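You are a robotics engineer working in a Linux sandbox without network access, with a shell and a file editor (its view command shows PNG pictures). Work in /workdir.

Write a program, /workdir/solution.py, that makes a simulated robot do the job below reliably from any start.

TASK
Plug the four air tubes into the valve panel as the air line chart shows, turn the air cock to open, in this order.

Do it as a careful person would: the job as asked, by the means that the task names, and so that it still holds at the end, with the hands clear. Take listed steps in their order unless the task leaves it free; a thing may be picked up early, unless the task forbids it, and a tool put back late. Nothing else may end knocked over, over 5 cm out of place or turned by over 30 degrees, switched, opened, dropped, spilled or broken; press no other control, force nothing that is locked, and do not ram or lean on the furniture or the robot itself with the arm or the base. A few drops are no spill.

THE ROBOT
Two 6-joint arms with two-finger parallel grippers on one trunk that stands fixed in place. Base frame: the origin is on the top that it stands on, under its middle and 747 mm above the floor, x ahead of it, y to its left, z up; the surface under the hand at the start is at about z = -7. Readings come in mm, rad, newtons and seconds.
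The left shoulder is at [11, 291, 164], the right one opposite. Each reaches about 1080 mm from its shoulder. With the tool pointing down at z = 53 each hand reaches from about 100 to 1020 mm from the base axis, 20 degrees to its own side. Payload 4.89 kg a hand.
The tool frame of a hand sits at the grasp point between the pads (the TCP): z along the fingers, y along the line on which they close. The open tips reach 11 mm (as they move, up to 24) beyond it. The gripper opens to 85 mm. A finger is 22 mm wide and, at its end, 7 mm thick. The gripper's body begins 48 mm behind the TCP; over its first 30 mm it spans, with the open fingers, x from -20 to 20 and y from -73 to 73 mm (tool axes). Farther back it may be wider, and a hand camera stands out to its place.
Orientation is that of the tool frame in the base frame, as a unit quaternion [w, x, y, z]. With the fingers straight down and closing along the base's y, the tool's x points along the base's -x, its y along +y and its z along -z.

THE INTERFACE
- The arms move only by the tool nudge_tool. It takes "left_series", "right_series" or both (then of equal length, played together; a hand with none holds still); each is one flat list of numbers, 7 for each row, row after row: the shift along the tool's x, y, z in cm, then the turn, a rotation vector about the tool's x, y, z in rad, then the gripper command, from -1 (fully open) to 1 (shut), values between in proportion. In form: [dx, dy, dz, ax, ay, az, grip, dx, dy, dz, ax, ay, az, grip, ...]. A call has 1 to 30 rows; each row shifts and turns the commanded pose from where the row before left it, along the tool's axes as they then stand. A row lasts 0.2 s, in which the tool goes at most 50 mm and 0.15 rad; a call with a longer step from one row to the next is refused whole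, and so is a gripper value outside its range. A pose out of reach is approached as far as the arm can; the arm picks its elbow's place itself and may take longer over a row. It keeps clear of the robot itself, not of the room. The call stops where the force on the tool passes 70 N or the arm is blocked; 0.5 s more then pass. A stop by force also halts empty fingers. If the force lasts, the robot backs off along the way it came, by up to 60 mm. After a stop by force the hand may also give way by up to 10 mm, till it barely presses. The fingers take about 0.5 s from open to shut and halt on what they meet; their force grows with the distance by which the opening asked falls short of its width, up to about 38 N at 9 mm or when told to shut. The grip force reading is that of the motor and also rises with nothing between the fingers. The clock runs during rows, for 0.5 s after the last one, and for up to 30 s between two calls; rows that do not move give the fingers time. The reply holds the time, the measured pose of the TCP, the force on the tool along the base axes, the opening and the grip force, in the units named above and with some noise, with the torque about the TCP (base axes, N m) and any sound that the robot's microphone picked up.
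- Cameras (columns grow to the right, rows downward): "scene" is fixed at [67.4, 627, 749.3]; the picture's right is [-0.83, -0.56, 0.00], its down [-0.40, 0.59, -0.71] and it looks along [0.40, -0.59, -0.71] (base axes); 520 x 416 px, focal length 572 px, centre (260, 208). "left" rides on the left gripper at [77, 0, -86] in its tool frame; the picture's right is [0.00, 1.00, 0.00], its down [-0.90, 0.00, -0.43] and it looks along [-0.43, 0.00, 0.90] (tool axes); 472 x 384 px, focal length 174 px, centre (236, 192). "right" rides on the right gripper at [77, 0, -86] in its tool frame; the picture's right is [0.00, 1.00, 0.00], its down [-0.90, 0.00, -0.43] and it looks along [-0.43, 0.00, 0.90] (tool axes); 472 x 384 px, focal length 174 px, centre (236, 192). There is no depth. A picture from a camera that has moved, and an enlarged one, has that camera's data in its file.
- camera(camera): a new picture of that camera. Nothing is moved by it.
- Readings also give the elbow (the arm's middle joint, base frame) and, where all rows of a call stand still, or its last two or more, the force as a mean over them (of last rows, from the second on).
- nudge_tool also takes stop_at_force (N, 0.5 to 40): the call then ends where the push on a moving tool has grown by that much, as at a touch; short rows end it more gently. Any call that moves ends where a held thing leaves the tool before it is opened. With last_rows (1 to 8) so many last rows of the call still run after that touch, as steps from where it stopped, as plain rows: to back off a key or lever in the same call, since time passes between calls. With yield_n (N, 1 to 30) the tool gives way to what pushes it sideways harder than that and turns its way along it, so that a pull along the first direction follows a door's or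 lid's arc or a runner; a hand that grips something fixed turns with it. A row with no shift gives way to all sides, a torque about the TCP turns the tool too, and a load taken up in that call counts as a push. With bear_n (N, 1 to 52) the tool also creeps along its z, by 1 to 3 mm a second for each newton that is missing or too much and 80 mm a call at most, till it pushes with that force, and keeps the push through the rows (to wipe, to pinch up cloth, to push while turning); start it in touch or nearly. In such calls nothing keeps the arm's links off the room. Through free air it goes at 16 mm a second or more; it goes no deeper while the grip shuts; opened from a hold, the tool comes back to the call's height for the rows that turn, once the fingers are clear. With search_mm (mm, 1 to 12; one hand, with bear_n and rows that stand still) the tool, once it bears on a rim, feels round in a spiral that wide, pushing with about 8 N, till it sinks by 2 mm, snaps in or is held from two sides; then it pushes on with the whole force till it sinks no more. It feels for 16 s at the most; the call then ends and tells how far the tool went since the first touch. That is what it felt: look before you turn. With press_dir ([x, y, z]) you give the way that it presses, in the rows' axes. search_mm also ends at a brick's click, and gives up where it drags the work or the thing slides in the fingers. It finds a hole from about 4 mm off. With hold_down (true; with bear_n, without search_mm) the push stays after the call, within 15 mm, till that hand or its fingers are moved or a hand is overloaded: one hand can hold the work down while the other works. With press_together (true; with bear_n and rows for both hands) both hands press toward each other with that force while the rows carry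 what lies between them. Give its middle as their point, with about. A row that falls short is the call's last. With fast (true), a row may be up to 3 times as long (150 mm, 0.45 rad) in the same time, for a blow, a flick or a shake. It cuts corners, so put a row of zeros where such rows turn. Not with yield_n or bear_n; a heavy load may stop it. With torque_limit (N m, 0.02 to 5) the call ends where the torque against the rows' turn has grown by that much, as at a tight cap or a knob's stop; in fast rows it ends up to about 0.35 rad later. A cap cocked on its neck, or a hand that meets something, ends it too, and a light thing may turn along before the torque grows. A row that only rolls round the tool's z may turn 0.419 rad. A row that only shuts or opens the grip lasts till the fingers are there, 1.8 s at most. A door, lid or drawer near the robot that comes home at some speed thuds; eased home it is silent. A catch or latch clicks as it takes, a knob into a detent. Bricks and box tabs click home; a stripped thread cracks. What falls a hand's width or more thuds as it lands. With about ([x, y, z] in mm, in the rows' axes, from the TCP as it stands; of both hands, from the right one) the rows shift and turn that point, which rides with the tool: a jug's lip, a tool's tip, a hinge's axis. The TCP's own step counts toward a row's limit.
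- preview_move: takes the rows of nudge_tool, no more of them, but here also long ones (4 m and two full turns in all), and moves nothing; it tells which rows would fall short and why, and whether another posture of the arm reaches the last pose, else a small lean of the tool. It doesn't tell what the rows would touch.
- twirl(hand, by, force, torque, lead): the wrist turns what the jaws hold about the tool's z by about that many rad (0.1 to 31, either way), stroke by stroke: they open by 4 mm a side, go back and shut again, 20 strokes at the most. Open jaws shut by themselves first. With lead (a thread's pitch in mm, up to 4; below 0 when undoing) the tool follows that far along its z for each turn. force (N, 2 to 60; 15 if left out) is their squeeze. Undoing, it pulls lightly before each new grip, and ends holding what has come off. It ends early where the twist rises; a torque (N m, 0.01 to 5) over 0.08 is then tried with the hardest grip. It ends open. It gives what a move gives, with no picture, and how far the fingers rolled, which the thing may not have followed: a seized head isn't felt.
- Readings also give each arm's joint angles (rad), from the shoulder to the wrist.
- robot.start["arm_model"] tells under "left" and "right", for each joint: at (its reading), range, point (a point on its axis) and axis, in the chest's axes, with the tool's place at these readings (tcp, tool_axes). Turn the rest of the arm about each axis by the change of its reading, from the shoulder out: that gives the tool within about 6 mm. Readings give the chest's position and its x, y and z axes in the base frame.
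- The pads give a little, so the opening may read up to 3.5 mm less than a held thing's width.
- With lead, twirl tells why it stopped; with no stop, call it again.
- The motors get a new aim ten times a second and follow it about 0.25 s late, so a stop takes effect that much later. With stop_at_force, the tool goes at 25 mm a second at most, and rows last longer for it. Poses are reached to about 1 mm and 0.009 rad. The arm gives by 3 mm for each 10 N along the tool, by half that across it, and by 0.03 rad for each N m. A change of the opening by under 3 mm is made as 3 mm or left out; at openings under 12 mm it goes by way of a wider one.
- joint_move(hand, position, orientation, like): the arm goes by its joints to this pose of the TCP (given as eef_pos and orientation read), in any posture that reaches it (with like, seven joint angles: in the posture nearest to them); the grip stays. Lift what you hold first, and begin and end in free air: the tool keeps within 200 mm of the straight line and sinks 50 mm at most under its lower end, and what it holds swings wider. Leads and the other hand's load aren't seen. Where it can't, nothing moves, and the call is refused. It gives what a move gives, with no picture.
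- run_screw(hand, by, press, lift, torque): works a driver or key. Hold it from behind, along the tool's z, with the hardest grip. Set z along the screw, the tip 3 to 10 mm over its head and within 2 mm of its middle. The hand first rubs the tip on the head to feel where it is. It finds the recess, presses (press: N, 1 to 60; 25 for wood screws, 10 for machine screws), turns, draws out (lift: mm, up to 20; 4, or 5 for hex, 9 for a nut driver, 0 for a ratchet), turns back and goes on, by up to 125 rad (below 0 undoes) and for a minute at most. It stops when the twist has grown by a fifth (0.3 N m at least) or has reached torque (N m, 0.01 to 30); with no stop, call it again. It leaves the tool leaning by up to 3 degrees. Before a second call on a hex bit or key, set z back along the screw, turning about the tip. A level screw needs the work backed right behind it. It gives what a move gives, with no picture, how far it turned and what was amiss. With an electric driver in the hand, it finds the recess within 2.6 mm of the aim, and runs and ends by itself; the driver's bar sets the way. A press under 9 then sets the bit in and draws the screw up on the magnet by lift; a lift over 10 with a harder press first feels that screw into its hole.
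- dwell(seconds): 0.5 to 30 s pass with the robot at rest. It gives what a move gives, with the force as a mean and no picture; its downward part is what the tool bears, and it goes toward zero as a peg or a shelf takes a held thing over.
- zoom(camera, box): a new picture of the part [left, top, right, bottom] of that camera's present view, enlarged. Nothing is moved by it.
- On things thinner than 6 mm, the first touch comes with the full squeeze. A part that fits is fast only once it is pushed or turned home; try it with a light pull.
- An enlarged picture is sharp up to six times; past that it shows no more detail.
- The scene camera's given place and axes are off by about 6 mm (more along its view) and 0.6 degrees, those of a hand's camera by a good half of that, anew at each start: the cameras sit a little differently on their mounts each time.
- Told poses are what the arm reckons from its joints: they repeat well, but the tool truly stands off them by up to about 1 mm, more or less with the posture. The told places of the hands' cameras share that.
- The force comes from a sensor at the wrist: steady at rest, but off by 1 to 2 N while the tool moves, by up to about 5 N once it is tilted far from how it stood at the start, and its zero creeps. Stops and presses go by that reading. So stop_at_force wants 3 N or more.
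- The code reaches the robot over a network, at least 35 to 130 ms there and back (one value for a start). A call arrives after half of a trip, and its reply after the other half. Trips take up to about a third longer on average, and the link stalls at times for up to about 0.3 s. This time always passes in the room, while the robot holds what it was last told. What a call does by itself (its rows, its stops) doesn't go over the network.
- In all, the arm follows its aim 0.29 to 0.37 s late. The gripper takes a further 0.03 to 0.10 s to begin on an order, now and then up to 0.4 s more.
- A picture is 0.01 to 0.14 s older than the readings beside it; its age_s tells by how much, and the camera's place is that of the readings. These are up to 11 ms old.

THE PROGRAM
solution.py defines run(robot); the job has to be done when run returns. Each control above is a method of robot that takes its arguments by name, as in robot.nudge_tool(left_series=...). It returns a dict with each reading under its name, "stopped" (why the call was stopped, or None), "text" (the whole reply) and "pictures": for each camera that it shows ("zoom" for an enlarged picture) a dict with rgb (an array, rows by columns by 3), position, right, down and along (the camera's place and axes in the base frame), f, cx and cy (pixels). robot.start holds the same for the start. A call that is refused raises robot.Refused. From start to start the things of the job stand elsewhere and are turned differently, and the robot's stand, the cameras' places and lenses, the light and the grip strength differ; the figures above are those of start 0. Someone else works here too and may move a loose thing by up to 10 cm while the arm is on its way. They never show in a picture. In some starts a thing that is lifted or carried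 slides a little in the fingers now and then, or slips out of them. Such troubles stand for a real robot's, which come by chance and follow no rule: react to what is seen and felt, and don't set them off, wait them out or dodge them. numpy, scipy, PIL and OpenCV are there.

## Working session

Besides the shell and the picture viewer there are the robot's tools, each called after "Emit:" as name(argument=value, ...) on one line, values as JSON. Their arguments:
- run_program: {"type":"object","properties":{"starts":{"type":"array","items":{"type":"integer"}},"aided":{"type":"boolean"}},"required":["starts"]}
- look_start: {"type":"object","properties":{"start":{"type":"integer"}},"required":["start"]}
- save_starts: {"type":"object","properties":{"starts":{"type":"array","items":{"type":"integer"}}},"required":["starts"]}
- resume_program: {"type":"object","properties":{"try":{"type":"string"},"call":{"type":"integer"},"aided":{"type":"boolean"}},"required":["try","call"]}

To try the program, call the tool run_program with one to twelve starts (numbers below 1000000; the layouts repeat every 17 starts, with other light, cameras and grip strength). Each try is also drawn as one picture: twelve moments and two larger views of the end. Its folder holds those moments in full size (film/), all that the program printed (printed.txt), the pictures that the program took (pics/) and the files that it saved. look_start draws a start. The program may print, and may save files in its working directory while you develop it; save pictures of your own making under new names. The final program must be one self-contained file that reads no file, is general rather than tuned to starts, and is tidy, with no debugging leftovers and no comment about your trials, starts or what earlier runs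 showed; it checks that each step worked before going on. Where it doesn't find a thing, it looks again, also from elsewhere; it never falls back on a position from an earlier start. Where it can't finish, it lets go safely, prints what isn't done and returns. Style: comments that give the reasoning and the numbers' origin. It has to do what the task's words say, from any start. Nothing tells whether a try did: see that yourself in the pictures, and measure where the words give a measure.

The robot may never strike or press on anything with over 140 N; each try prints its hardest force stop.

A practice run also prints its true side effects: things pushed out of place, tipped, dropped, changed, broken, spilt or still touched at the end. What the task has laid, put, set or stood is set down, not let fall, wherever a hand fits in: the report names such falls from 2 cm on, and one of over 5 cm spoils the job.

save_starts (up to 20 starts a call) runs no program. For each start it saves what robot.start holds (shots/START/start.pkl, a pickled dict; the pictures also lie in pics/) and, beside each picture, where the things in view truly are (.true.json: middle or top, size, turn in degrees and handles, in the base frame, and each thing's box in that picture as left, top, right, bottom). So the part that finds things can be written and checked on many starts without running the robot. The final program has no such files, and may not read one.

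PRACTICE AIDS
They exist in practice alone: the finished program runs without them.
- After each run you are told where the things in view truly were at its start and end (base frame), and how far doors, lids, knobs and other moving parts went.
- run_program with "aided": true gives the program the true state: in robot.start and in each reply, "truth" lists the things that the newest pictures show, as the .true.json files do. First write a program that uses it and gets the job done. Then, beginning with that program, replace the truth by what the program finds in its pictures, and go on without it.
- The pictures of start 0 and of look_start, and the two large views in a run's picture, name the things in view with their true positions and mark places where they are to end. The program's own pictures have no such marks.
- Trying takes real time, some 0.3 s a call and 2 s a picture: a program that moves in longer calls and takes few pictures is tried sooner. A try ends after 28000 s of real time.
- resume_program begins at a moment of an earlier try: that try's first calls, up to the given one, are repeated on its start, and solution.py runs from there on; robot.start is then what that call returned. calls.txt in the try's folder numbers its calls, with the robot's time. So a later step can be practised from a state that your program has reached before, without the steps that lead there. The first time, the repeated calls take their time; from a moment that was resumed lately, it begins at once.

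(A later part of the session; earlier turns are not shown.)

```bash
cd /workdir && cat src/p8_plan.py
```

```text
# --------------------------------------------------------------------------- choosing the next move

# Bearings in the panel's frame, seen from a port:
SWINGS = np.arange(-65, 66, 10.0)   # of the leaning hand that pushes a plug in
ASIDES = np.array([-75.0, -65, -55, 55, 65, 75])    # from that, of the way a tube is tipped to lay it out
FALL = 95.0                         # from that too, of the way it then falls: the gripper's body pushes it round
LANDINGS = np.arange(-90, 91, 7.5)  # at which its free end may rest,
SPAN, DROOP = 295.0, 0.6            # this far from the port, and nose down with this slope

# A move takes a plug to a port, or else to a place where it lies better.  Merits are points, 0 at best.
Move = namedtuple("Move", "merit hand plug grip port swing lay place", defaults=[None] * 5)


def comfort(spare):
    """The merit of having this much room to spare."""
    return np.where(spare > 0, np.minimum(spare, 8) - 8, -np.inf)


class Planner:
    """Weighs the ways of taking a plug to a port."""

    def __init__(self, room, hands, wiring):
        self.room, self.hands, self.wiring = room, hands, wiring
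        self.sights = []    # the latest of the table
        self.misses = []    # moves that came to nothing
        self.regrets = []   # ports from which a tube's free end fell badly
        self.spans = dict.fromkeys(COLOURS, SPAN)   # how far each tube has been seen to reach
        self.known = {}     # what has been worked out since those

    def free_ports(self, colour):
        return [port for port in self.wiring[colour] if port not in self.room.seated]

    def anchor(self, colour):
        """The port that already holds one end of this tube, or None."""
        return next((port for port in self.wiring[colour] if port in self.room.seated), None)

    def begun(self):
        """The colours of the tubes with one end in."""
        return [colour for colour in COLOURS if len(self.free_ports(colour)) == 1]

    def seat(self, held, port, swing):
        """The pose that sets a held plug on the port's mouth, and the one from which it comes.
        The hand is on the chart's side, where no other tube stands in its way."""
        panel = self.room.panel
        seat = held.carried(panel.ports[port], panel.yaw + 180 + swing)
        return seat, shifted(seat, 30 * UP + 80 * level(panel.yaw + swing))

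    def lay(self, held, port, swing, lay):
        """Two poses near the port, the plug tipped toward the lay.  In the first the tube hangs clear
        of the table (it reaches 260 down and 170 aside); on the way down to the second its free end
        is laid out.  The hand is already turned to its swing, for turning it later would sweep the tube round."""
        panel = self.room.panel
        swing, lay = np.broadcast_arrays(swing, lay)
        R = turn(level(panel.yaw + lay + 90), 32) @ self.seat(held, port, swing)[0].R
        at = (panel.ports[port] + 110 * level(panel.yaw + lay)) * [1, 1, 0] - R @ held.tip
        return [Pose(at + (self.room.table + z) * UP, R) for z in (310, 110)]

    def landed(self, colour, port, landing):
        """The free end at rest.  A tube sags toward the panel, so the nose points down and more
        ahead; not so if it lies along the panel, or has been bent so that it stretches out flat."""
        panel, span = self.room.panel, self.spans[colour]
        sag = ramp(span, 335, 305)
        way = landing * (1 - 0.45 * sag * ramp(abs(landing), 78, 50))
        at = (panel.ports[port] + span * level(panel.yaw + landing)) * [1, 1, 0]
        return Plug(colour, at + (self.room.table + 7 + 7 * sag) * UP, unit(level(panel.yaw + way) - sag * DROOP * UP))

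    def at_port(self, hand, held, port):
        """The merit and the hand's yaw for each of SWINGS."""
        key = hand.name, port, round(held.nose[2], 2)
            seats, starts = self.seat(held, port, SWINGS)
            spare = np.min([hand.clearance(q, FREE_GAP, True)
                            for q in (shifted(seats, -15 * UP), shifted(seats, 20 * UP), starts)], 0)
            self.known[key] = comfort(spare), hand.angles(seats)[0]
        merit, yaws = self.known[key]
        # Much of a swing meets the plug in the next port, and a little more, the arches beyond.
        free = np.full(len(SWINGS), np.inf)
        for apart in (Panel.PORTS[other][1] - Panel.PORTS[port][1] for other in self.room.seated):
            free = np.where(SWINGS * apart > 0, np.minimum(free, 35 if abs(apart) < 50 else 45), free)
        swing = np.abs(SWINGS)
        return merit - 0.15 * np.maximum(swing - 35, 0) - 0.65 * np.maximum(swing - free, 0), yaws

    def lay_merits(self, hand, held, port):
        """The merit of each of ASIDES for each of SWINGS."""
        key = "lay", hand.name, port, round(held.nose[2], 2)
            swing, aside = (a.ravel() for a in np.meshgrid(SWINGS, ASIDES, indexing="ij"))
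            poses = self.lay(held, port, swing, swing + aside)
            spare = np.min([hand.clearance(q, PICK_GAP, True) for q in poses], 0)
            turns = hand.angles(poses[1])[0] - np.repeat(self.at_port(hand, held, port)[1], len(ASIDES))
            merit = comfort(np.minimum(spare, 90 - np.abs(turns))) - 0.1 * np.abs(np.abs(aside) - 65)
            self.known[key] = merit.reshape(len(SWINGS), len(ASIDES))

    def prospects(self, colour, port):
        """For each of LANDINGS from this port, the merit of finishing the tube from thereabouts."""
        if port not in self.known:
            other, = set(self.wiring[colour]) - {port}
            merits = []
            for landing in LANDINGS:
                plug = self.landed(colour, port, landing)
                room = min(self.room.chart.distance(plug.tip), self.room.panel.distance(plug.centre) - 15)
                merits.append(max(self.best_move(hand, plug, other, False).merit for hand in self.hands)
                              + min(0, room - 20) - 60 * litter(plug, self.sights))
            # It lands within some 12 degrees of the aim.
            self.known[port] = ndimage.gaussian_filter1d(np.maximum(merits, -50), 1.6, mode="constant", cval=-50)
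        return self.known[port] - 12 * self.regrets.count(port)

    def grip_merits(self, hand, plug, grips):
        out = plug.way_out(grips.R)
        spare = np.min([hand.clearance(shifted(grips, d * out), PICK_GAP, True) for d in (0, 30, 60)], 0)
        # The fingertips may touch the plate, but must find room between the things on it.
        _, _, centres, radii = hand.balls(grips, PICK_GAP)
        between = (self.room.panel.distance(centres, plate=False) - radii)[:, hand.HAND:].min(1)
        return comfort(np.minimum(spare, between + 2)) - np.sqrt(np.arange(len(spare)))

    def best_move(self, hand, plug, port, first_end):
        """The best way for this hand to take this plug to this port."""
        grips, raised = plug.grips(self.room.floor(plug.centre))
        grip_merits = self.grip_merits(hand, plug, grips) + comfort(5 * (3.5 - raised))
        best = Move(-np.inf, hand, plug)
        ahead = self.prospects(plug.colour, port) if first_end else None
        for grip, merit, yaw in zip(map(Pose, *grips), grip_merits, hand.angles(grips)[0]):
            if merit <= best.merit:
                continue
            held = plug.in_tool(grip)
            swing_merits, yaws = self.at_port(hand, held, port)
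            if first_end:
                landings = SWINGS[:, None] + FALL * np.sign(ASIDES)
                merits = self.lay_merits(hand, held, port) + np.interp(landings, LANDINGS, ahead, -np.inf, -np.inf)
            else:
                # Turning the long way round would wind the tube about the fingers,
                # and leaning toward its other port would put the hand under its arch.
                turns = np.abs(yaws[:, None] - yaw)
                outward = SWINGS[:, None] * (1 if port == self.wiring[plug.colour][0] else -1)
                merits = (comfort(np.minimum(175 - turns, outward + 30))
                          - 0.3 * np.maximum(turns - 110, 0) - 0.05 * np.abs(outward - 20))
            merits = merit + swing_merits[:, None] + merits
            i, j = np.unravel_index(merits.argmax(), merits.shape)
            if merits[i, j] > best.merit:
                lay = SWINGS[i] + ASIDES[j] if first_end else None
                best = Move(merits[i, j], hand, plug, grip, port, SWINGS[i], lay)
        return best

    def plug_ins(self, plug):
        """The best move of each hand to each of this plug's free ports."""
        ports, crowded = self.free_ports(plug.colour), 30 * crowding(plug, self.sights).sum()
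        moves = [self.best_move(hand, plug, port, len(ports) == 2) for hand in self.hands for port in ports]
        return [move._replace(merit=move.merit - crowded) for move in moves]

    def best_shift(self, hand, plug, place):
        """The best way for this hand to move this plug to a place.  Any grip will do for that."""
        (p, R), _ = plug.grips(self.room.floor(plug.centre), (15, 0, 30, -15, 45, -30))
        grips = Pose(np.concatenate([p, p]), np.concatenate([R, R * [-1, -1, 1]]))
        goals = plug.moved(grips, place)
        merits = (self.grip_merits(hand, plug, grips)
                  + comfort(np.min([hand.clearance(shifted(goals, z * UP), PICK_GAP, True) for z in (5, 60)], 0))
                  + comfort(185 - np.abs(hand.angles(goals)[0] - hand.angles(grips)[0])))
        best = merits.argmax()
        return Move(merits[best], hand, plug, Pose(grips.p[best], grips.R[best]), place=place)

    def shifts(self, plug):
        """Moves that bring an awkward plug round its tube's port, or else aside."""
        anchor = self.anchor(plug.colour)
        if anchor:
            places = zip((self.landed(plug.colour, anchor, b) for b in LANDINGS), self.prospects(plug.colour, anchor))
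        else:
            foot, way = np.array([*plug.centre[:2], self.room.table + Plug.RADIUS]), bearing(plug.nose)
            places = [Plug(plug.colour, foot + 250 * (level(way + a) - level(way)), level(way + a))
                      for a in (-50, -30, -15, 15, 30, 50)]
            places = [(place, max(move.merit for move in self.plug_ins(place))) for place in places]
        cost, moves = 22 + 15 * crowding(plug, self.sights).sum(), []
        for (place, merit), hand in itertools.product(places, self.hands):
            distance = np.linalg.norm(place.centre - plug.centre)
            if merit > -30 and distance > 50:
                move = self.best_shift(hand, plug, place)
                moves.append(move._replace(merit=move.merit + merit - cost - 0.02 * distance))
        return moves

    def fresh_start(self, port):
        """A move from a free place, well away from the arches, to this port: to be played backward."""
        panel = self.room.panel
        places = [Plug(self.room.seated[port], panel.place((x, 200 * side, Plug.RADIUS - Panel.MOUTH_HEIGHT)),
                       level(panel.yaw + 90 * side)) for x in (140, 180, 220) for side in (-1, 1)]
        self.regrets.append(port)
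        return max((self.best_move(hand, place, port, False) for hand in self.hands for place in places),
                   key=lambda move: move.merit - 60 * litter(move.plug, self.sights) + 0.15 * panel.local(move.plug.centre)[0])

    def again(self, move, plug):
        """The same move for the plug as it has been seen from close by."""
        if move.place:
            return self.best_shift(move.hand, plug, move.place)
        return self.best_move(move.hand, plug, move.port, move.lay is not None)

    def doubt(self, move):
        """Points against a move that is like one that has failed."""
        return sum((35 if miss.hand is move.hand else 20) * (1 if bool(miss.port) == bool(move.port) else 0.3)
                   for miss in self.misses if np.linalg.norm(miss.plug.centre - move.plug.centre) < 12)

    def in_the_open(self, plug):
        """False for a plug up on the valves or among the arches: fingers would find no room there."""
        hemmed = min(self.room.panel.distance(plug.centre, plate=False), self.room.arch_distance(plug.centre)) < 20
        return plug.centre[2] < self.room.table + 28 or not hemmed

    def next_move(self, plugs, sights):
        """The best way to go on, or None."""
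        self.sights, self.known = sights, {}
        loose = {colour for colour in COLOURS if not self.anchor(colour)}
        # A loose tube that lies on top would be carried along.
        order = {colour: -45 * len(loose & set().union(*(s.lying_across(colour) for s in sights)))
                 for colour in COLOURS}
        best = (-np.inf, None)
        for plug in filter(self.in_the_open, plugs):
            if plug.colour not in loose:
                span = plug.centre - self.room.panel.ports[self.anchor(plug.colour)]
                self.spans[plug.colour] = np.clip(np.hypot(*span[:2]), SPAN, 335)
            moves = self.plug_ins(plug)
            if max(move.merit - self.doubt(move) for move in moves) < -22:
                moves += self.shifts(plug)
            for move in moves:
                merit = move.merit - self.doubt(move) + order[plug.colour]
                best = max(best, (merit, move), key=lambda option: option[0])
        return best[1]
```

```bash
cd /workdir && sed -n 240,385p src/p9_job.py
```

```text
                            for z in heights for back in (170, 90, 240, 0)):
            self.trail.append(hand.pose)

    def set_down(self, goal):
        """Lower what the hand holds, let go and rise."""
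        hand = self.hand
        hand.move(goal, step=5, stop_at_force=5)
        hand.leash, self.trail = None, []
        hand.set_gap(PICK_GAP + 4)
        hand.move(shifted(hand.pose, 60 * UP), step=20)

    def shift(self, move):
        """Move the held plug to its better place: just over the table if that way is free."""
        hand = self.hand
        goal = move.plug.moved(hand.pose, move.place)
        low = hand.between(hand.pose, shifted(goal, 20 * UP), 10)
        if hand.clearance(low, working=True).min() > 0 and self.room.panel.distance(low.p).min() > 10:
            hand.move(shifted(goal, 20 * UP), step=15)
        else:
            self.lift()
            hand.travel(shifted(goal, 50 * UP), step=25)
        self.set_down(goal)

    def push_home(self, held, seat):
        """Feel for the bore and push; tells whether the plug clicked in.  The hand gives
        way about the plug's tip, for about its own TCP the push would cock the plug."""
        hand = self.hand
        # Push fits take up to 45 N, but much less keeps the plug from sliding in the fingers.
        for attempt, push in enumerate((dict(bear_n=32, search_mm=6), dict(bear_n=50), dict(bear_n=52))):
            if attempt == 2 or seat.p[2] - hand.pose.p[2] > Plug.NIPPLE:
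                # It has slid or turned in the fingers.  The bore holds it while they grip anew.
                hand.set_gap(PICK_GAP)
                hand.move(shifted(seat, -7 * UP))
                hand.set_gap(0)
                self.check_hold()
            reply = hand.send(STILL * (1 + attempt), press_dir=held.nose.tolist(), about=held.tip.tolist(), **push)
            off = held.in_room(hand.pose).tip - held.in_room(seat).tip
            note("push", push["bear_n"], reply.get("heard"), reply.get(f"the {hand.name} tool went since the first touch"),
                 round(-off[2], 1), round(off @ unit(seat.R[:, 2] * [-1, -1, 0]), 1), round(off @ seat.R[:, 1], 1), round(hand.off_by(Pose(hand.pose.p, seat.R))), (reply["stopped"] or "")[28:50])
            if "snap" in str(reply.get("heard")):
                return True
            if not 4 < -off[2] < 24 or np.hypot(*off[:2]) > 8:     # still on the rim, or beside it
                break
        return False

    def plug_in(self, move, held):
        hand, port = self.hand, move.port
        self.lift()
        if move.lay is not None:
            self.hoist(held)
            high, low = self.planner.lay(held, port, move.swing, move.lay)
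            hand.travel(high, step=30)
            self.trail.append(high)
            hand.reach(low, step=25)
        seat, start = self.planner.seat(held, port, move.swing)
        hand.travel(start, step=25)
        self.check_hold()
        hand.reach(shifted(seat, 20 * UP), shifted(seat, 6 * UP), step=15, within=0.6)
        self.check_hold()
        self.trail += [start, shifted(seat, 20 * UP)]
        HOVER(hand, held)
        if not self.push_home(held, seat):
            hand.move(Pose(np.array([*hand.pose.p[:2], seat.p[2] + 20]), hand.pose.R), step=4)
            raise Setback(f"the {held.colour} plug did not click into port {port}")
        self.room.seated[port] = held.colour
        hand.leash, self.trail = None, []
        hand.set_gap(FREE_GAP)
        self.draw_clear()

    def draw_clear(self, first=0):
        """Arches lean out by up to 80 mm, so one may lie over a finger, and a tube may wedge between
        the knuckles.  Before the hand opens or turns, it draws gently back along its fingers and
        then out of the arches' reach.  If it is held, it returns and feels for another way."""
        hand, start = self.hand, self.hand.pose
        out, along, _ = self.room.panel.axes.T
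        ways = [(55, out), (100, out), (30, out - 0.3 * UP), (55, out + along), (55, out - along), (80, UP)]
        for back, way in ways[first % len(ways):] + ways[:first % len(ways)]:
            trail = []
            for offset in (-back * start.R[:, 2], 120 * unit(way)):
                trail.insert(0, hand.pose)
                if hand.move(hand.farthest(offset), step=5, stop_at_force=10)["stopped"]:
                    break
            else:
                return
            note("NOTE held back", back, way.round(1), hand.off_by(start).round())
            hand.move(*trail, step=15)
        hand.snagged = True

    def unplug(self, port):
        """Pull a tube's first end out again, and lay the tube on the table for a fresh start."""
        move = self.planner.fresh_start(port)
        if move.merit == -np.inf:
            raise Setback(f"no hand has room to empty port {port} again")
        hand, held = self.take_turn(move.hand), move.plug.in_tool(move.grip)
        seat, start = self.planner.seat(held, port, move.swing)
        home = shifted(seat, -Plug.NIPPLE * UP)
        hand.gap = FREE_GAP
        hand.travel(start, shifted(home, -30 * home.R[:, 2]), step=25)
        hand.reach(home, step=5, stop_at_force=8)
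        hand.set_gap(0)
        self.check_hold()
        hand.reach(shifted(seat, 20 * UP), step=2)
        if self.room.popped or hand.opening > 11.5:
            del self.room.seated[port]
        self.room.popped = False
        self.check_hold()
        self.trail = [move.grip, shifted(move.grip, 50 * UP)]
        # High enough for the hanging end to clear the other tubes.
        hand.go_to_first(shifted(start, z * UP) for z in (360, 280, 200))
        self.hoist(held, (480, 420))
        del self.trail[2:]
        self.hoist(held)
        self.let_go()

    def let_go(self):
        """After a setback: take what the hand holds back the way it came, or else straight down, and let go."""
        hand = self.hand
        hand.station = hand.rest
        if hand.gap == 0 and hand.opening > 3 and self.trail:
            try:
                for pose in self.trail[:0:-1]:
                    hand.travel(pose, step=20, within=10)
                self.set_down(self.trail[0])
            except Setback:
                self.set_down(hand.farthest((self.room.table - hand.pose.p[2]) * UP))
        elif hand.snagged and self.room.seated:
            hand.set_gap(FREE_GAP)
            self.draw_clear(first=self.failures)
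            self.room.popped = True
        elif hand.gap < FULL_GAP:
            hand.leash, self.trail = None, []
            hand.set_gap(FREE_GAP + 5)
            if hand.pose.p[2] < 150:
                hand.move(shifted(hand.pose, 20 * UP - 40 * hand.pose.R[:, 2]), step=20)

    def connect_end(self):
        """Look the table over and plug in one end of a tube, moving it to a better place first if need be."""
        if self.room.popped:
            self.check_plugs()
        if self.planner.begun() and self.failures in (3, 6):
            self.unplug(self.planner.anchor(self.planner.begun()[0]))
        for _ in range(3):
            sights = self.survey()
            # A tube is finished before the next is laid over it, and one that is caught comes last.
            colours = [colour for colour in self.planner.begun() or COLOURS if self.planner.free_ports(colour)]
            corners = {colour: not self.planner.begun() and caught_at(colour, sights) for colour in colours}
```

```bash
cd /workdir && cat src/p2_room.py
```

```text
# --------------------------------------------------------------------------- the room

class Panel:
    """The valve panel.  Its own frame: x toward the chart, y along the row toward port A,
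    z up, origin amid the mouths of ports 1 to 4.  The sizes were measured in close
    pictures of a panel with a port pitch of 35.4; `scale` fits them to the one at hand."""

    PORTS = {"A": (11.8, 190.2), "B": (11.8, 116.2), "1": (0, 53.1), "2": (0, 17.7),
             "3": (0, -17.7), "4": (0, -53.1), "C": (11.8, -116.2), "D": (11.8, -190.2)}
    MOUTH_HEIGHT = 51.8     # of all ports, over the table
    RING_RADIUS = 4.6       # the bright rim of a port's bore
    COCK = (45.5, -276.1, -7.0)     # where the lever meets its axis
    LEVER = (17.0, 62.0)    # the red sleeve, from the axis
    PLATE = ((-44, -331, -60), (68, 254, -46))
    BLOCK = ((-15, -75, -50), (57, 75, -19))
    CYLINDERS = (((-3, 101, -50), (28, 200, -18)), ((-3, -200, -50), (28, -101, -18)))
    FITTINGS = (((30, -65, -20), (55, 65, -3)),         # solenoids
                ((4, 200, -38), (20, 230, -22)), ((4, -230, -38), (20, -200, -22)))     # rods
    SUPPLY = (((41, -260, -40), (51, -75, -28)),        # pipe
              ((34, -298, -50), (57, -254, -3)), ((-20, -282, -11), (46, -270, -3)))    # cock, lever

    def __init__(self, origin, yaw, scale=1.0, port_shifts=np.zeros((8, 2))):
        self.origin, self.yaw, self.scale = np.array(origin, float), yaw, scale
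        self.axes = turn(UP, yaw)
        self.ports = {name: self.place((*(at + shift), 0))
                      for (name, at), shift in zip(self.PORTS.items(), port_shifts)}

    def place(self, local):
        return self.origin + self.scale * np.asarray(local, float) @ self.axes.T

    def local(self, points):
        return (points - self.origin) @ self.axes / self.scale

    def solids(self, boxes, margin):
        return [self.place(list(itertools.product(*zip(np.subtract(low, margin), np.add(high, margin)))))
                for low, high in boxes]

    def distance(self, points, plate=True):
        q = self.local(points)
        boxes = [self.PLATE] * plate + [self.BLOCK, *self.CYLINDERS, *self.FITTINGS, *self.SUPPLY]
        boxes += [((x - 8, y - 8, -20), (x + 8, y + 8, 0)) for x, y in self.PORTS.values()]
        return self.scale * np.min([box_distance(q, *np.array(b, float)) for b in boxes], 0)


class Chart:
    """The chart, a board that leans back on a foot.  Its own frame: x into it, y to the left along
    its face, z up, origin on the table amid its front edge; sizes are parts of its width."""

    HEIGHT, RIDGE = 0.632, 0.365

    def __init__(self, origin, yaw, width):
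        self.origin, self.yaw, self.width = np.array(origin, float), yaw, width
        self.axes = turn(UP, yaw)
        self.marks = {}     # colour: points of its patch in the legend

    def on_face(self, left, up):
        """The point of the face this far left of its middle and this far up it (0 to 1)."""
        left, up = np.broadcast_arrays(left, up)
        return self.origin + self.width * np.stack([self.RIDGE * up, left, self.HEIGHT * up], -1) @ self.axes.T

    def outward(self, side):
        """The level way out past its left (1) or right (-1) edge."""
        return side * self.axes[:, 1]

    def distance(self, points):
        q = (points - self.origin) @ self.axes
        face = q @ unit([-self.HEIGHT, 0, self.RIDGE])
        d = np.stack([np.maximum(face, -q[..., 0]), np.abs(q[..., 1]) - self.width / 2,
                      q[..., 2] - self.HEIGHT * self.width], -1)
        return np.linalg.norm(np.maximum(d, 0), axis=-1) + np.minimum(d.max(-1), 0)


class Room:
    """What the arms must keep clear of, as far as it is known yet."""

    def __init__(self):
        self.table = -5.0       # the robot stands on it, on plates of about this height
        self.walls = []
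        self.panel = None
        self.chart = None
        self.seated = {}        # port name: colour of the plug in it
        self.popped = False     # whether a plug may have come out since they were last looked at

    def fixed_distance(self, points):
        """To the trunk (post, head and mast), the walls, the next work place and the chart."""
        distances = [segment_distance(points, np.zeros(3), 170 * UP) - 50,
                     np.linalg.norm(points - [35, 0, 130], axis=-1) - 35,
                     segment_distance(points, 170 * UP, np.array([-330.0, 0, 900])) - 32]
        # The walls stand some 20 mm behind the line at which the bench hides them.
        distances += [far + 10 - points @ outward for outward, far in self.walls]
        if self.panel:
            distances.append(box_distance(self.panel.local(points), np.array([60.0, 580, -99]), np.array([900.0, 2000, 250])))
        # Until it is found, the chart is somewhere beyond the tubes, and lower than the hands start.
        distances.append(self.chart.distance(points) if self.chart else
                         box_distance(points, np.array([340.0, -900, -50]), np.array([1200.0, 900, 290])))
        return np.min(distances, 0)

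    def floor(self, point):
        """The height of what fingers meet beside a plug at this point: the table, or the panel's plate."""
        low, high = np.array(Panel.PLATE, float)
        on_plate = box_distance(self.panel.local(point)[:2], low[:2], high[:2]) < 22
        return self.panel.place(high)[2] if on_plate else self.table

    def low_distance(self, points):
        """To the table and the panel."""
        d = points[..., 2] - self.table
        return d if self.panel is None else np.minimum(d, self.panel.distance(points))

    def arch_distance(self, points):
        """To the space in which the tubes that are plugged in may stand."""
        if not self.seated:
            return np.full(points.shape[:-1], np.inf)
        along = [Panel.PORTS[name][1] for name in self.seated]
        return box_distance(self.panel.local(points), np.array([-45, min(along) - 5, -50]),
                            np.array([15, max(along) + 5, 130]))


# --------------------------------------------------------------------------- pictures

class Picture:
    """A picture with its camera, whose mount can be corrected afterwards."""

    def __init__(self, data, hand):
        self.rgb, self.f, self.hand, self.gap = data["rgb"], data["f"], hand, hand.gap
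        self.centre = np.array([data["cx"], data["cy"]]) - 0.5  # cx and cy count from a pixel's edge
        self.told_at = np.array(data["position"], float)
        self.told_axes = np.array([data["right"], data["down"], data["along"]], float)
        R = self.told_axes.T @ CAMERA_AXES
        self.tool = Pose(self.told_at - R @ CAMERA_AT, R)
        self.remount(hand.mount)

    def remount(self, mount):
        """mount: the camera's shift (mm) and turn (degrees) on the hand, in the tool's axes."""
        self.at = self.told_at + self.tool.R @ mount[:3]
        self.axes = Rotation.from_rotvec(self.tool.R @ np.radians(mount[3:])).apply(self.told_axes)
        return self

    def project(self, points):
        q = (points - self.at) @ self.axes.T
        return self.centre + self.f * q[..., :2] / np.maximum(q[..., 2:], 1.0)

    def ray(self, pixels):
        q = (np.asarray(pixels, float) - self.centre) / self.f
        return unit(np.concatenate([q, np.ones_like(q[..., :1])], -1) @ self.axes)

    def on_level(self, pixels, z):
        ray = self.ray(pixels)
        return self.at + ray * (z - self.at[2]) / ray[..., 2:]

    def sample(self, image, points, outside=0.0):
        """The image's values where these points appear."""
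        uv = self.project(points).astype(np.float32)
        rows = uv if uv.ndim == 3 else uv.reshape(1, -1, 2)
        values = cv2.remap(image, rows, None, cv2.INTER_LINEAR, borderMode=cv2.BORDER_CONSTANT,
                           borderValue=(outside,) * 4)
        return values.reshape(uv.shape[:-1] + image.shape[2:])

    def shade(self, solids):
        """True where any of these convex solids, each given by its corners, appears."""
        mask = np.zeros(self.rgb.shape[:2], np.uint8)
        for corners in solids:
            uv = np.clip(self.project(np.array(corners, float)), -3e4, 3e4)
            cv2.fillConvexPoly(mask, cv2.convexHull(np.round(uv).astype(np.int32)), 1)
        return mask > 0

    def unhidden(self):
        """True where the hand's own fingers and body are not in the way."""
        tip, half = tip_reach(self.gap), self.gap / 2
        parts = [[(x, y, z) for x in (-22, 22) for y in (-45, 45) for z in (-47, -75)]]
        for s in (-1, 1):
            parts.append([(x, s * y, z) for x in (-12, 12) for y, z in
                          ((half - 1, tip + 1), (half + 9, tip + 1), (half - 1, tip - 45), (half + 18, tip - 45))])
            parts.append([(x, s * y, z) for x in (-20, 20) for y, z in
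                          ((half, tip - 40), (half + 30, tip - 36), (0.3 * half, -70), (78, -70))])
        return ~self.shade(self.tool.p + np.array(corners, float) @ self.tool.R.T for corners in parts)


def level_grid(centre, half_x, half_y, step, axes=np.eye(3)):
    """Points of a level rectangle, rows along the first axis and columns along the second."""
    x, y = np.meshgrid(np.arange(-half_x, half_x + step / 2, step),
                       np.arange(-half_y, half_y + step / 2, step), indexing="ij")
    return centre + x[..., None] * axes[:, 0] + y[..., None] * axes[:, 1]


# --------------------------------------------------------------------------- moving a hand

LEASH = 345.0   # a tube is about 360 long between its plugs; a held end stays this near the other


class Hand(Arm):
    """One arm with its gripper and camera."""

    def __init__(self, name, robot, readings, room):
        super().__init__(name, robot.start)
        self.robot, self.readings, self.room = robot, readings, room
        self.gap = FULL_GAP         # the opening asked for
        self.mount = np.zeros(6)
        self.other = None
        self.leash = None           # while it holds a tube's second end: the port with the first
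        self.snagged = False        # whether something held it back on its last way
        # It waits at its own side, high enough for the other hand to work beneath it.
        self.rest = Pose(np.array([400.0, self.side * 380, 530]), attitude(0))
        self.station = self.rest    # where it is while the other hand works

    def read(self, what):
        return np.array(self.readings[f"{self.name}_{what}"], float)

    @property
    def pose(self):
        w, x, y, z = self.read("orientation")
        return Pose(self.read("eef_pos"), Rotation.from_quat([x, y, z, w]).as_matrix())

    @property
    def opening(self):
        return float(self.read("opening"))

    def clearance(self, pose, gap=None, working=False):
        """Room to spare (mm) at each pose, beyond a safe margin; negative where it won't do.
        A working hand may go among the tubes and put its fingertips to the table or the panel."""
        room, other = self.room, self.other
        joints, at, points, radii = self.balls(pose, max(self.opening, self.gap) if gap is None else gap)
        index = np.arange(len(radii))
        margin = np.where(index < self.HAND, 12.0, 3.0 if working else 20.0)
        low_margin = np.where(working & (radii < 15), -np.inf, margin)
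        spare = np.minimum(room.fixed_distance(points) - margin, room.low_distance(points) - low_margin)
        # A joint that gets under an arch would pull its plug out.  The shoulder has no choice.
        arch_margin = np.select([index < self.ELBOW, np.tile(not working, len(index)), index < self.HAND, radii > 21],
                                [-np.inf, 25, 5, -15], -np.inf)
        spare = np.minimum(spare, room.arch_distance(points) - arch_margin)
        # The arm's own links, as thick as the robot's controller takes them to be.
        shoulder, upper_end, elbow, fore_end = (
            at[k][..., None, :] for k in ("shoulder", "upper_end", "elbow", "fore_end"))
        for first, a, b, radius in ((self.WRIST, shoulder, upper_end, 82), (self.WRIST, shoulder, self.base, 90),
                                    (self.HAND, elbow, fore_end, 62),
                                    *((self.WRIST, arm.base * [1, 1, 0], arm.base, 85) for arm in (self, other))):
            spare[..., first:] = np.minimum(spare[..., first:], segment_distance(points[..., first:, :], a, b) - radius)
        _, _, centres, sizes = other.balls(other.station, FULL_GAP)
        apart = cdist(points.reshape(-1, 3), centres[sizes > 10]) - sizes[sizes > 10]
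        spare = np.minimum(spare, apart.min(1).reshape(spare.shape) - 28)
        spare = np.nan_to_num((spare - radii).min(-1), nan=-300)
        if self.leash is not None:
            spare = np.minimum(spare, LEASH - np.linalg.norm(pose.p - self.leash, axis=-1))
        # A degree of room in a joint is counted as 3 mm, and 4 degrees are kept in hand.
        return np.minimum(spare, 3 * (self.slack(joints) - 4))

    def routes(self, start, goal):
        """Those of some simple ways (straight, or by a few high points) that are clear, the shortest
        first.  Ways that may brush the standing tubes come last."""
        def raised(pose, z, angles=None):
            R = pose.R if angles is None else attitude(*angles)
            return Pose(np.array([*pose.p[:2], max(z, pose.p[2])]), R)

        def length(way):
            return sum(len(self.between(a, b).p) for a, b in zip([start] + way, way))

        def clear(a, b, working):
            poses = self.between(a, b, 20, 6)
            # Near its ends a way may be as tight as the ends themselves are.
            return np.all(self.clearance(poses, working=working) >= np.min([
                np.minimum(8 * working, tight - 2 + 0.15 * np.linalg.norm(poses.p - p, axis=-1))
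                for p, tight in zip(ends.p, tightness[working])], 0))

        ends = stacked([start, goal])
        tightness = {working: self.clearance(ends, working=working) for working in (False, True)}
        yaws = self.angles(start)[0], self.angles(goal)[0]
        ways = [[]]
        for z in (140, 240, 340, 420):
            if z > ends.p[:, 2].min():
                ways += [[raised(start, z)], [raised(goal, z)], [raised(start, z), raised(goal, z)]]
            ways.append([raised(start, z, (yaws[0], 0, 0)), raised(goal, z, (yaws[1], 0, 0))])
            for x, y in ((330, 0), (380, 250 * self.side), (420, -100 * self.side)):
                hub = Pose(np.array([x, y, z], float), attitude(np.mean(yaws)))
                ways += [[hub], [raised(start, z), hub, raised(goal, z)]]
        brushing = []
        for way in sorted((w + [goal] for w in ways), key=length):
            if all(clear(a, b, True) for a, b in zip([start] + way, way)):
                if all(clear(a, b, False) for a, b in zip([start] + way, way)):
                    yield way
                else:
                    brushing.append(way)
        yield from sorted(brushing, key=lambda way: -len(way))

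    def rows(self, goals, step, twist):
        """Rows of a shift (mm) and a turn (rad) in the tool's axes that lead straight through these poses."""
        rows, now = [], self.pose
        for goal in goals:
            for p, R in zip(*self.between(now, goal, step, twist)):
                rows.append([*((p - now.p) @ now.R), *Rotation.from_matrix(now.R.T @ R).as_rotvec()])
                now = Pose(p, R)
        return rows

    def series(self, rows):
        grip = np.clip(1 - 2 * self.gap / FULL_GAP, -1, 1)
        return {f"{self.name}_series": [float(v) for row in rows for v in (*np.divide(row[:3], 10), *row[3:], grip)]}

    def send(self, rows, **options):
        """Play these rows, 30 to a call; gives the last reply."""
        for i in range(0, len(rows), 30):
            reply = self.robot.nudge_tool(**self.series(rows[i:i + 30]), **options)
            self.readings.update(reply)
            self.room.popped |= "pop" in str(reply.get("heard"))
            if reply["stopped"] or "out of reach" in reply["text"]:
                break
        return reply

    def move(self, *goals, step=40.0, twist=7.5, **options):
        """Go straight through these poses; step and twist are those of a row (0.2 s)."""
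        return self.send(self.rows(goals, step, twist), **options)

    def in_reach(self, *goals):
        """Whether the robot itself would go through these poses.  A preview takes 30 rows, but long ones."""
        coarse = (self.rows(goals, 40 * k, 7.5 * k) for k in (1, 1.5, 2, 3, 5, 100))
        rows = next(rows for rows in coarse if len(rows) <= 30)
        return "fall short" not in self.robot.preview_move(**self.series(rows))["text"]

    def off_by(self, goal):
        """How far the tool is from a pose, a degree counted as a millimetre."""
        now = self.pose
        return max(np.linalg.norm(goal.p - now.p), np.degrees(Rotation.from_matrix(now.R.T @ goal.R).magnitude()))

    def reach(self, *goals, within=3.0, **options):
        """Move, and make sure that the hand has arrived.  If it is stopped, it backs off
        the way it came; after a hard stop all the way, and it goes on warily."""
        start = self.pose
        if self.snagged:
            options = {**options, "stop_at_force": 15}
        reply = self.move(*goals, **options)
        free = not reply["stopped"] and np.linalg.norm(self.read("force")) < 12
        if free and within < self.off_by(goals[-1]) < 25:
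            reply = self.move(goals[-1], step=10)
        stopped = reply["stopped"] or ""
        self.snagged = bool(stopped) and (self.snagged or "passed its limit" in stopped)
        if self.snagged or "blocked" in stopped:
            trail = [start] + [Pose(*q) for a, b in zip((start, *goals), goals) for q in zip(*self.between(a, b))]
            back = trail[max(0, np.argmin([self.off_by(pose) for pose in trail]) - 2)::-1]
            self.move(*(back if self.snagged else back[:1]), step=20, stop_at_force=30)
        if stopped or self.off_by(goals[-1]) > max(within, 3.0):
            raise Setback(f"the {self.name} hand did not arrive: {stopped or 'it fell short'}")

    def farthest(self, offset):
        """The present pose, shifted by as much of this offset as there is room for."""
        poses = [shifted(self.pose, part * offset) for part in np.linspace(0, 1, 2 + int(np.linalg.norm(offset) / 5))]
        return poses[np.cumprod(self.clearance(stacked(poses[1:]), working=True) > 0).sum()]

    def way_to(self, goal, *onward):
        """A clear way to the goal, and from there straight through any further poses; or None."""
        ways = (way + list(onward) for way in itertools.islice(self.routes(self.pose, goal), 5))
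        return next((way for way in ways if self.in_reach(*way)), None)

    def travel(self, goal, *onward, **options):
        way = self.way_to(goal, *onward)
        if way is None:
            raise Setback(f"no clear way for the {self.name} hand")
        self.reach(*way, **options)

    def set_gap(self, gap):
        self.gap = gap
        return self.send([[0] * 6])

    def choose_rest(self):
        """As far out as the walls allow.  The shoulder turns with the arm, and must not stand over the ports."""
        rests = stacked([Pose(np.array([x, self.side * y, 530]), attitude(0))
                         for x, y in np.linspace((400, 380), (480, 180), 11)])
        spare = self.clearance(rests) - 5
        if self.room.panel:
            _, at = self.solve(rests)
            row = (self.room.panel.place((6, y, 0)) * [1, 1, 0] for y in (-210, 210))
            housing = (at["shoulder"] + np.multiply.outer([-40, 30], at["inward"])) * [1, 1, 0]
            spare = np.minimum(spare, segment_distance(housing, *row).min(0) - 90)
        best = np.argmax(np.minimum(spare, 0))
        self.rest = self.station = Pose(rests.p[best], rests.R[best])

    def park(self):
        if self.off_by(self.rest) > 10:
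            self.travel(self.rest, within=10)

    def snap(self, target=None, half=None):
        """A picture: all of the view, or as much as shows `half` mm above and below the target."""
        if target is None:
            return Picture(self.robot.camera(camera=self.name)["pictures"][self.name], self)
        lens, pose = self.robot.start["pictures"][self.name], self.pose
        q = CAMERA_AXES @ ((target - pose.p) @ pose.R - CAMERA_AT - self.mount[:3])
        size = np.array(lens["rgb"].shape[1::-1])
        reach = size / 2 * np.clip(lens["f"] * half / q[2] / (size[1] / 2), 1 / 6, 0.9)
        middle = np.clip([lens["cx"], lens["cy"]] + lens["f"] * q[:2] / q[2], reach, size - reach)
        box = [int(round(v)) for v in (*(middle - reach), *(middle + reach))]
        return Picture(self.robot.zoom(camera=self.name, box=box)["pictures"]["zoom"], self)

    @staticmethod
    def eye_pose(eye, target, yaw, inward):
        """The pose with the camera at `eye` that has the target `inward` degrees from the tool's z,
        toward the fingers.  The fingertips are at 31, the picture's upper edge at -22."""
        sight = unit(target - eye)
        top = unit(-level(yaw) + (level(yaw) @ sight) * sight)
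        c, s = np.cos(np.radians(inward)), np.sin(np.radians(inward))
        x, z = c * top - s * sight, c * sight + s * top
        R = np.column_stack([x, np.cross(z, x), z])
        return Pose(eye - R @ CAMERA_AT, R)

    def go_to_first(self, poses):
        """Go to the first of these poses that is clear and can be reached; tells whether there was one."""
        poses = list(poses)
        spare = self.clearance(stacked(poses))
        for pose in [q for q, s in zip(poses, spare) if s > 0][:6]:
            way = self.way_to(pose)
            if way:
                self.reach(*way, within=10)
                return True
        return False
```

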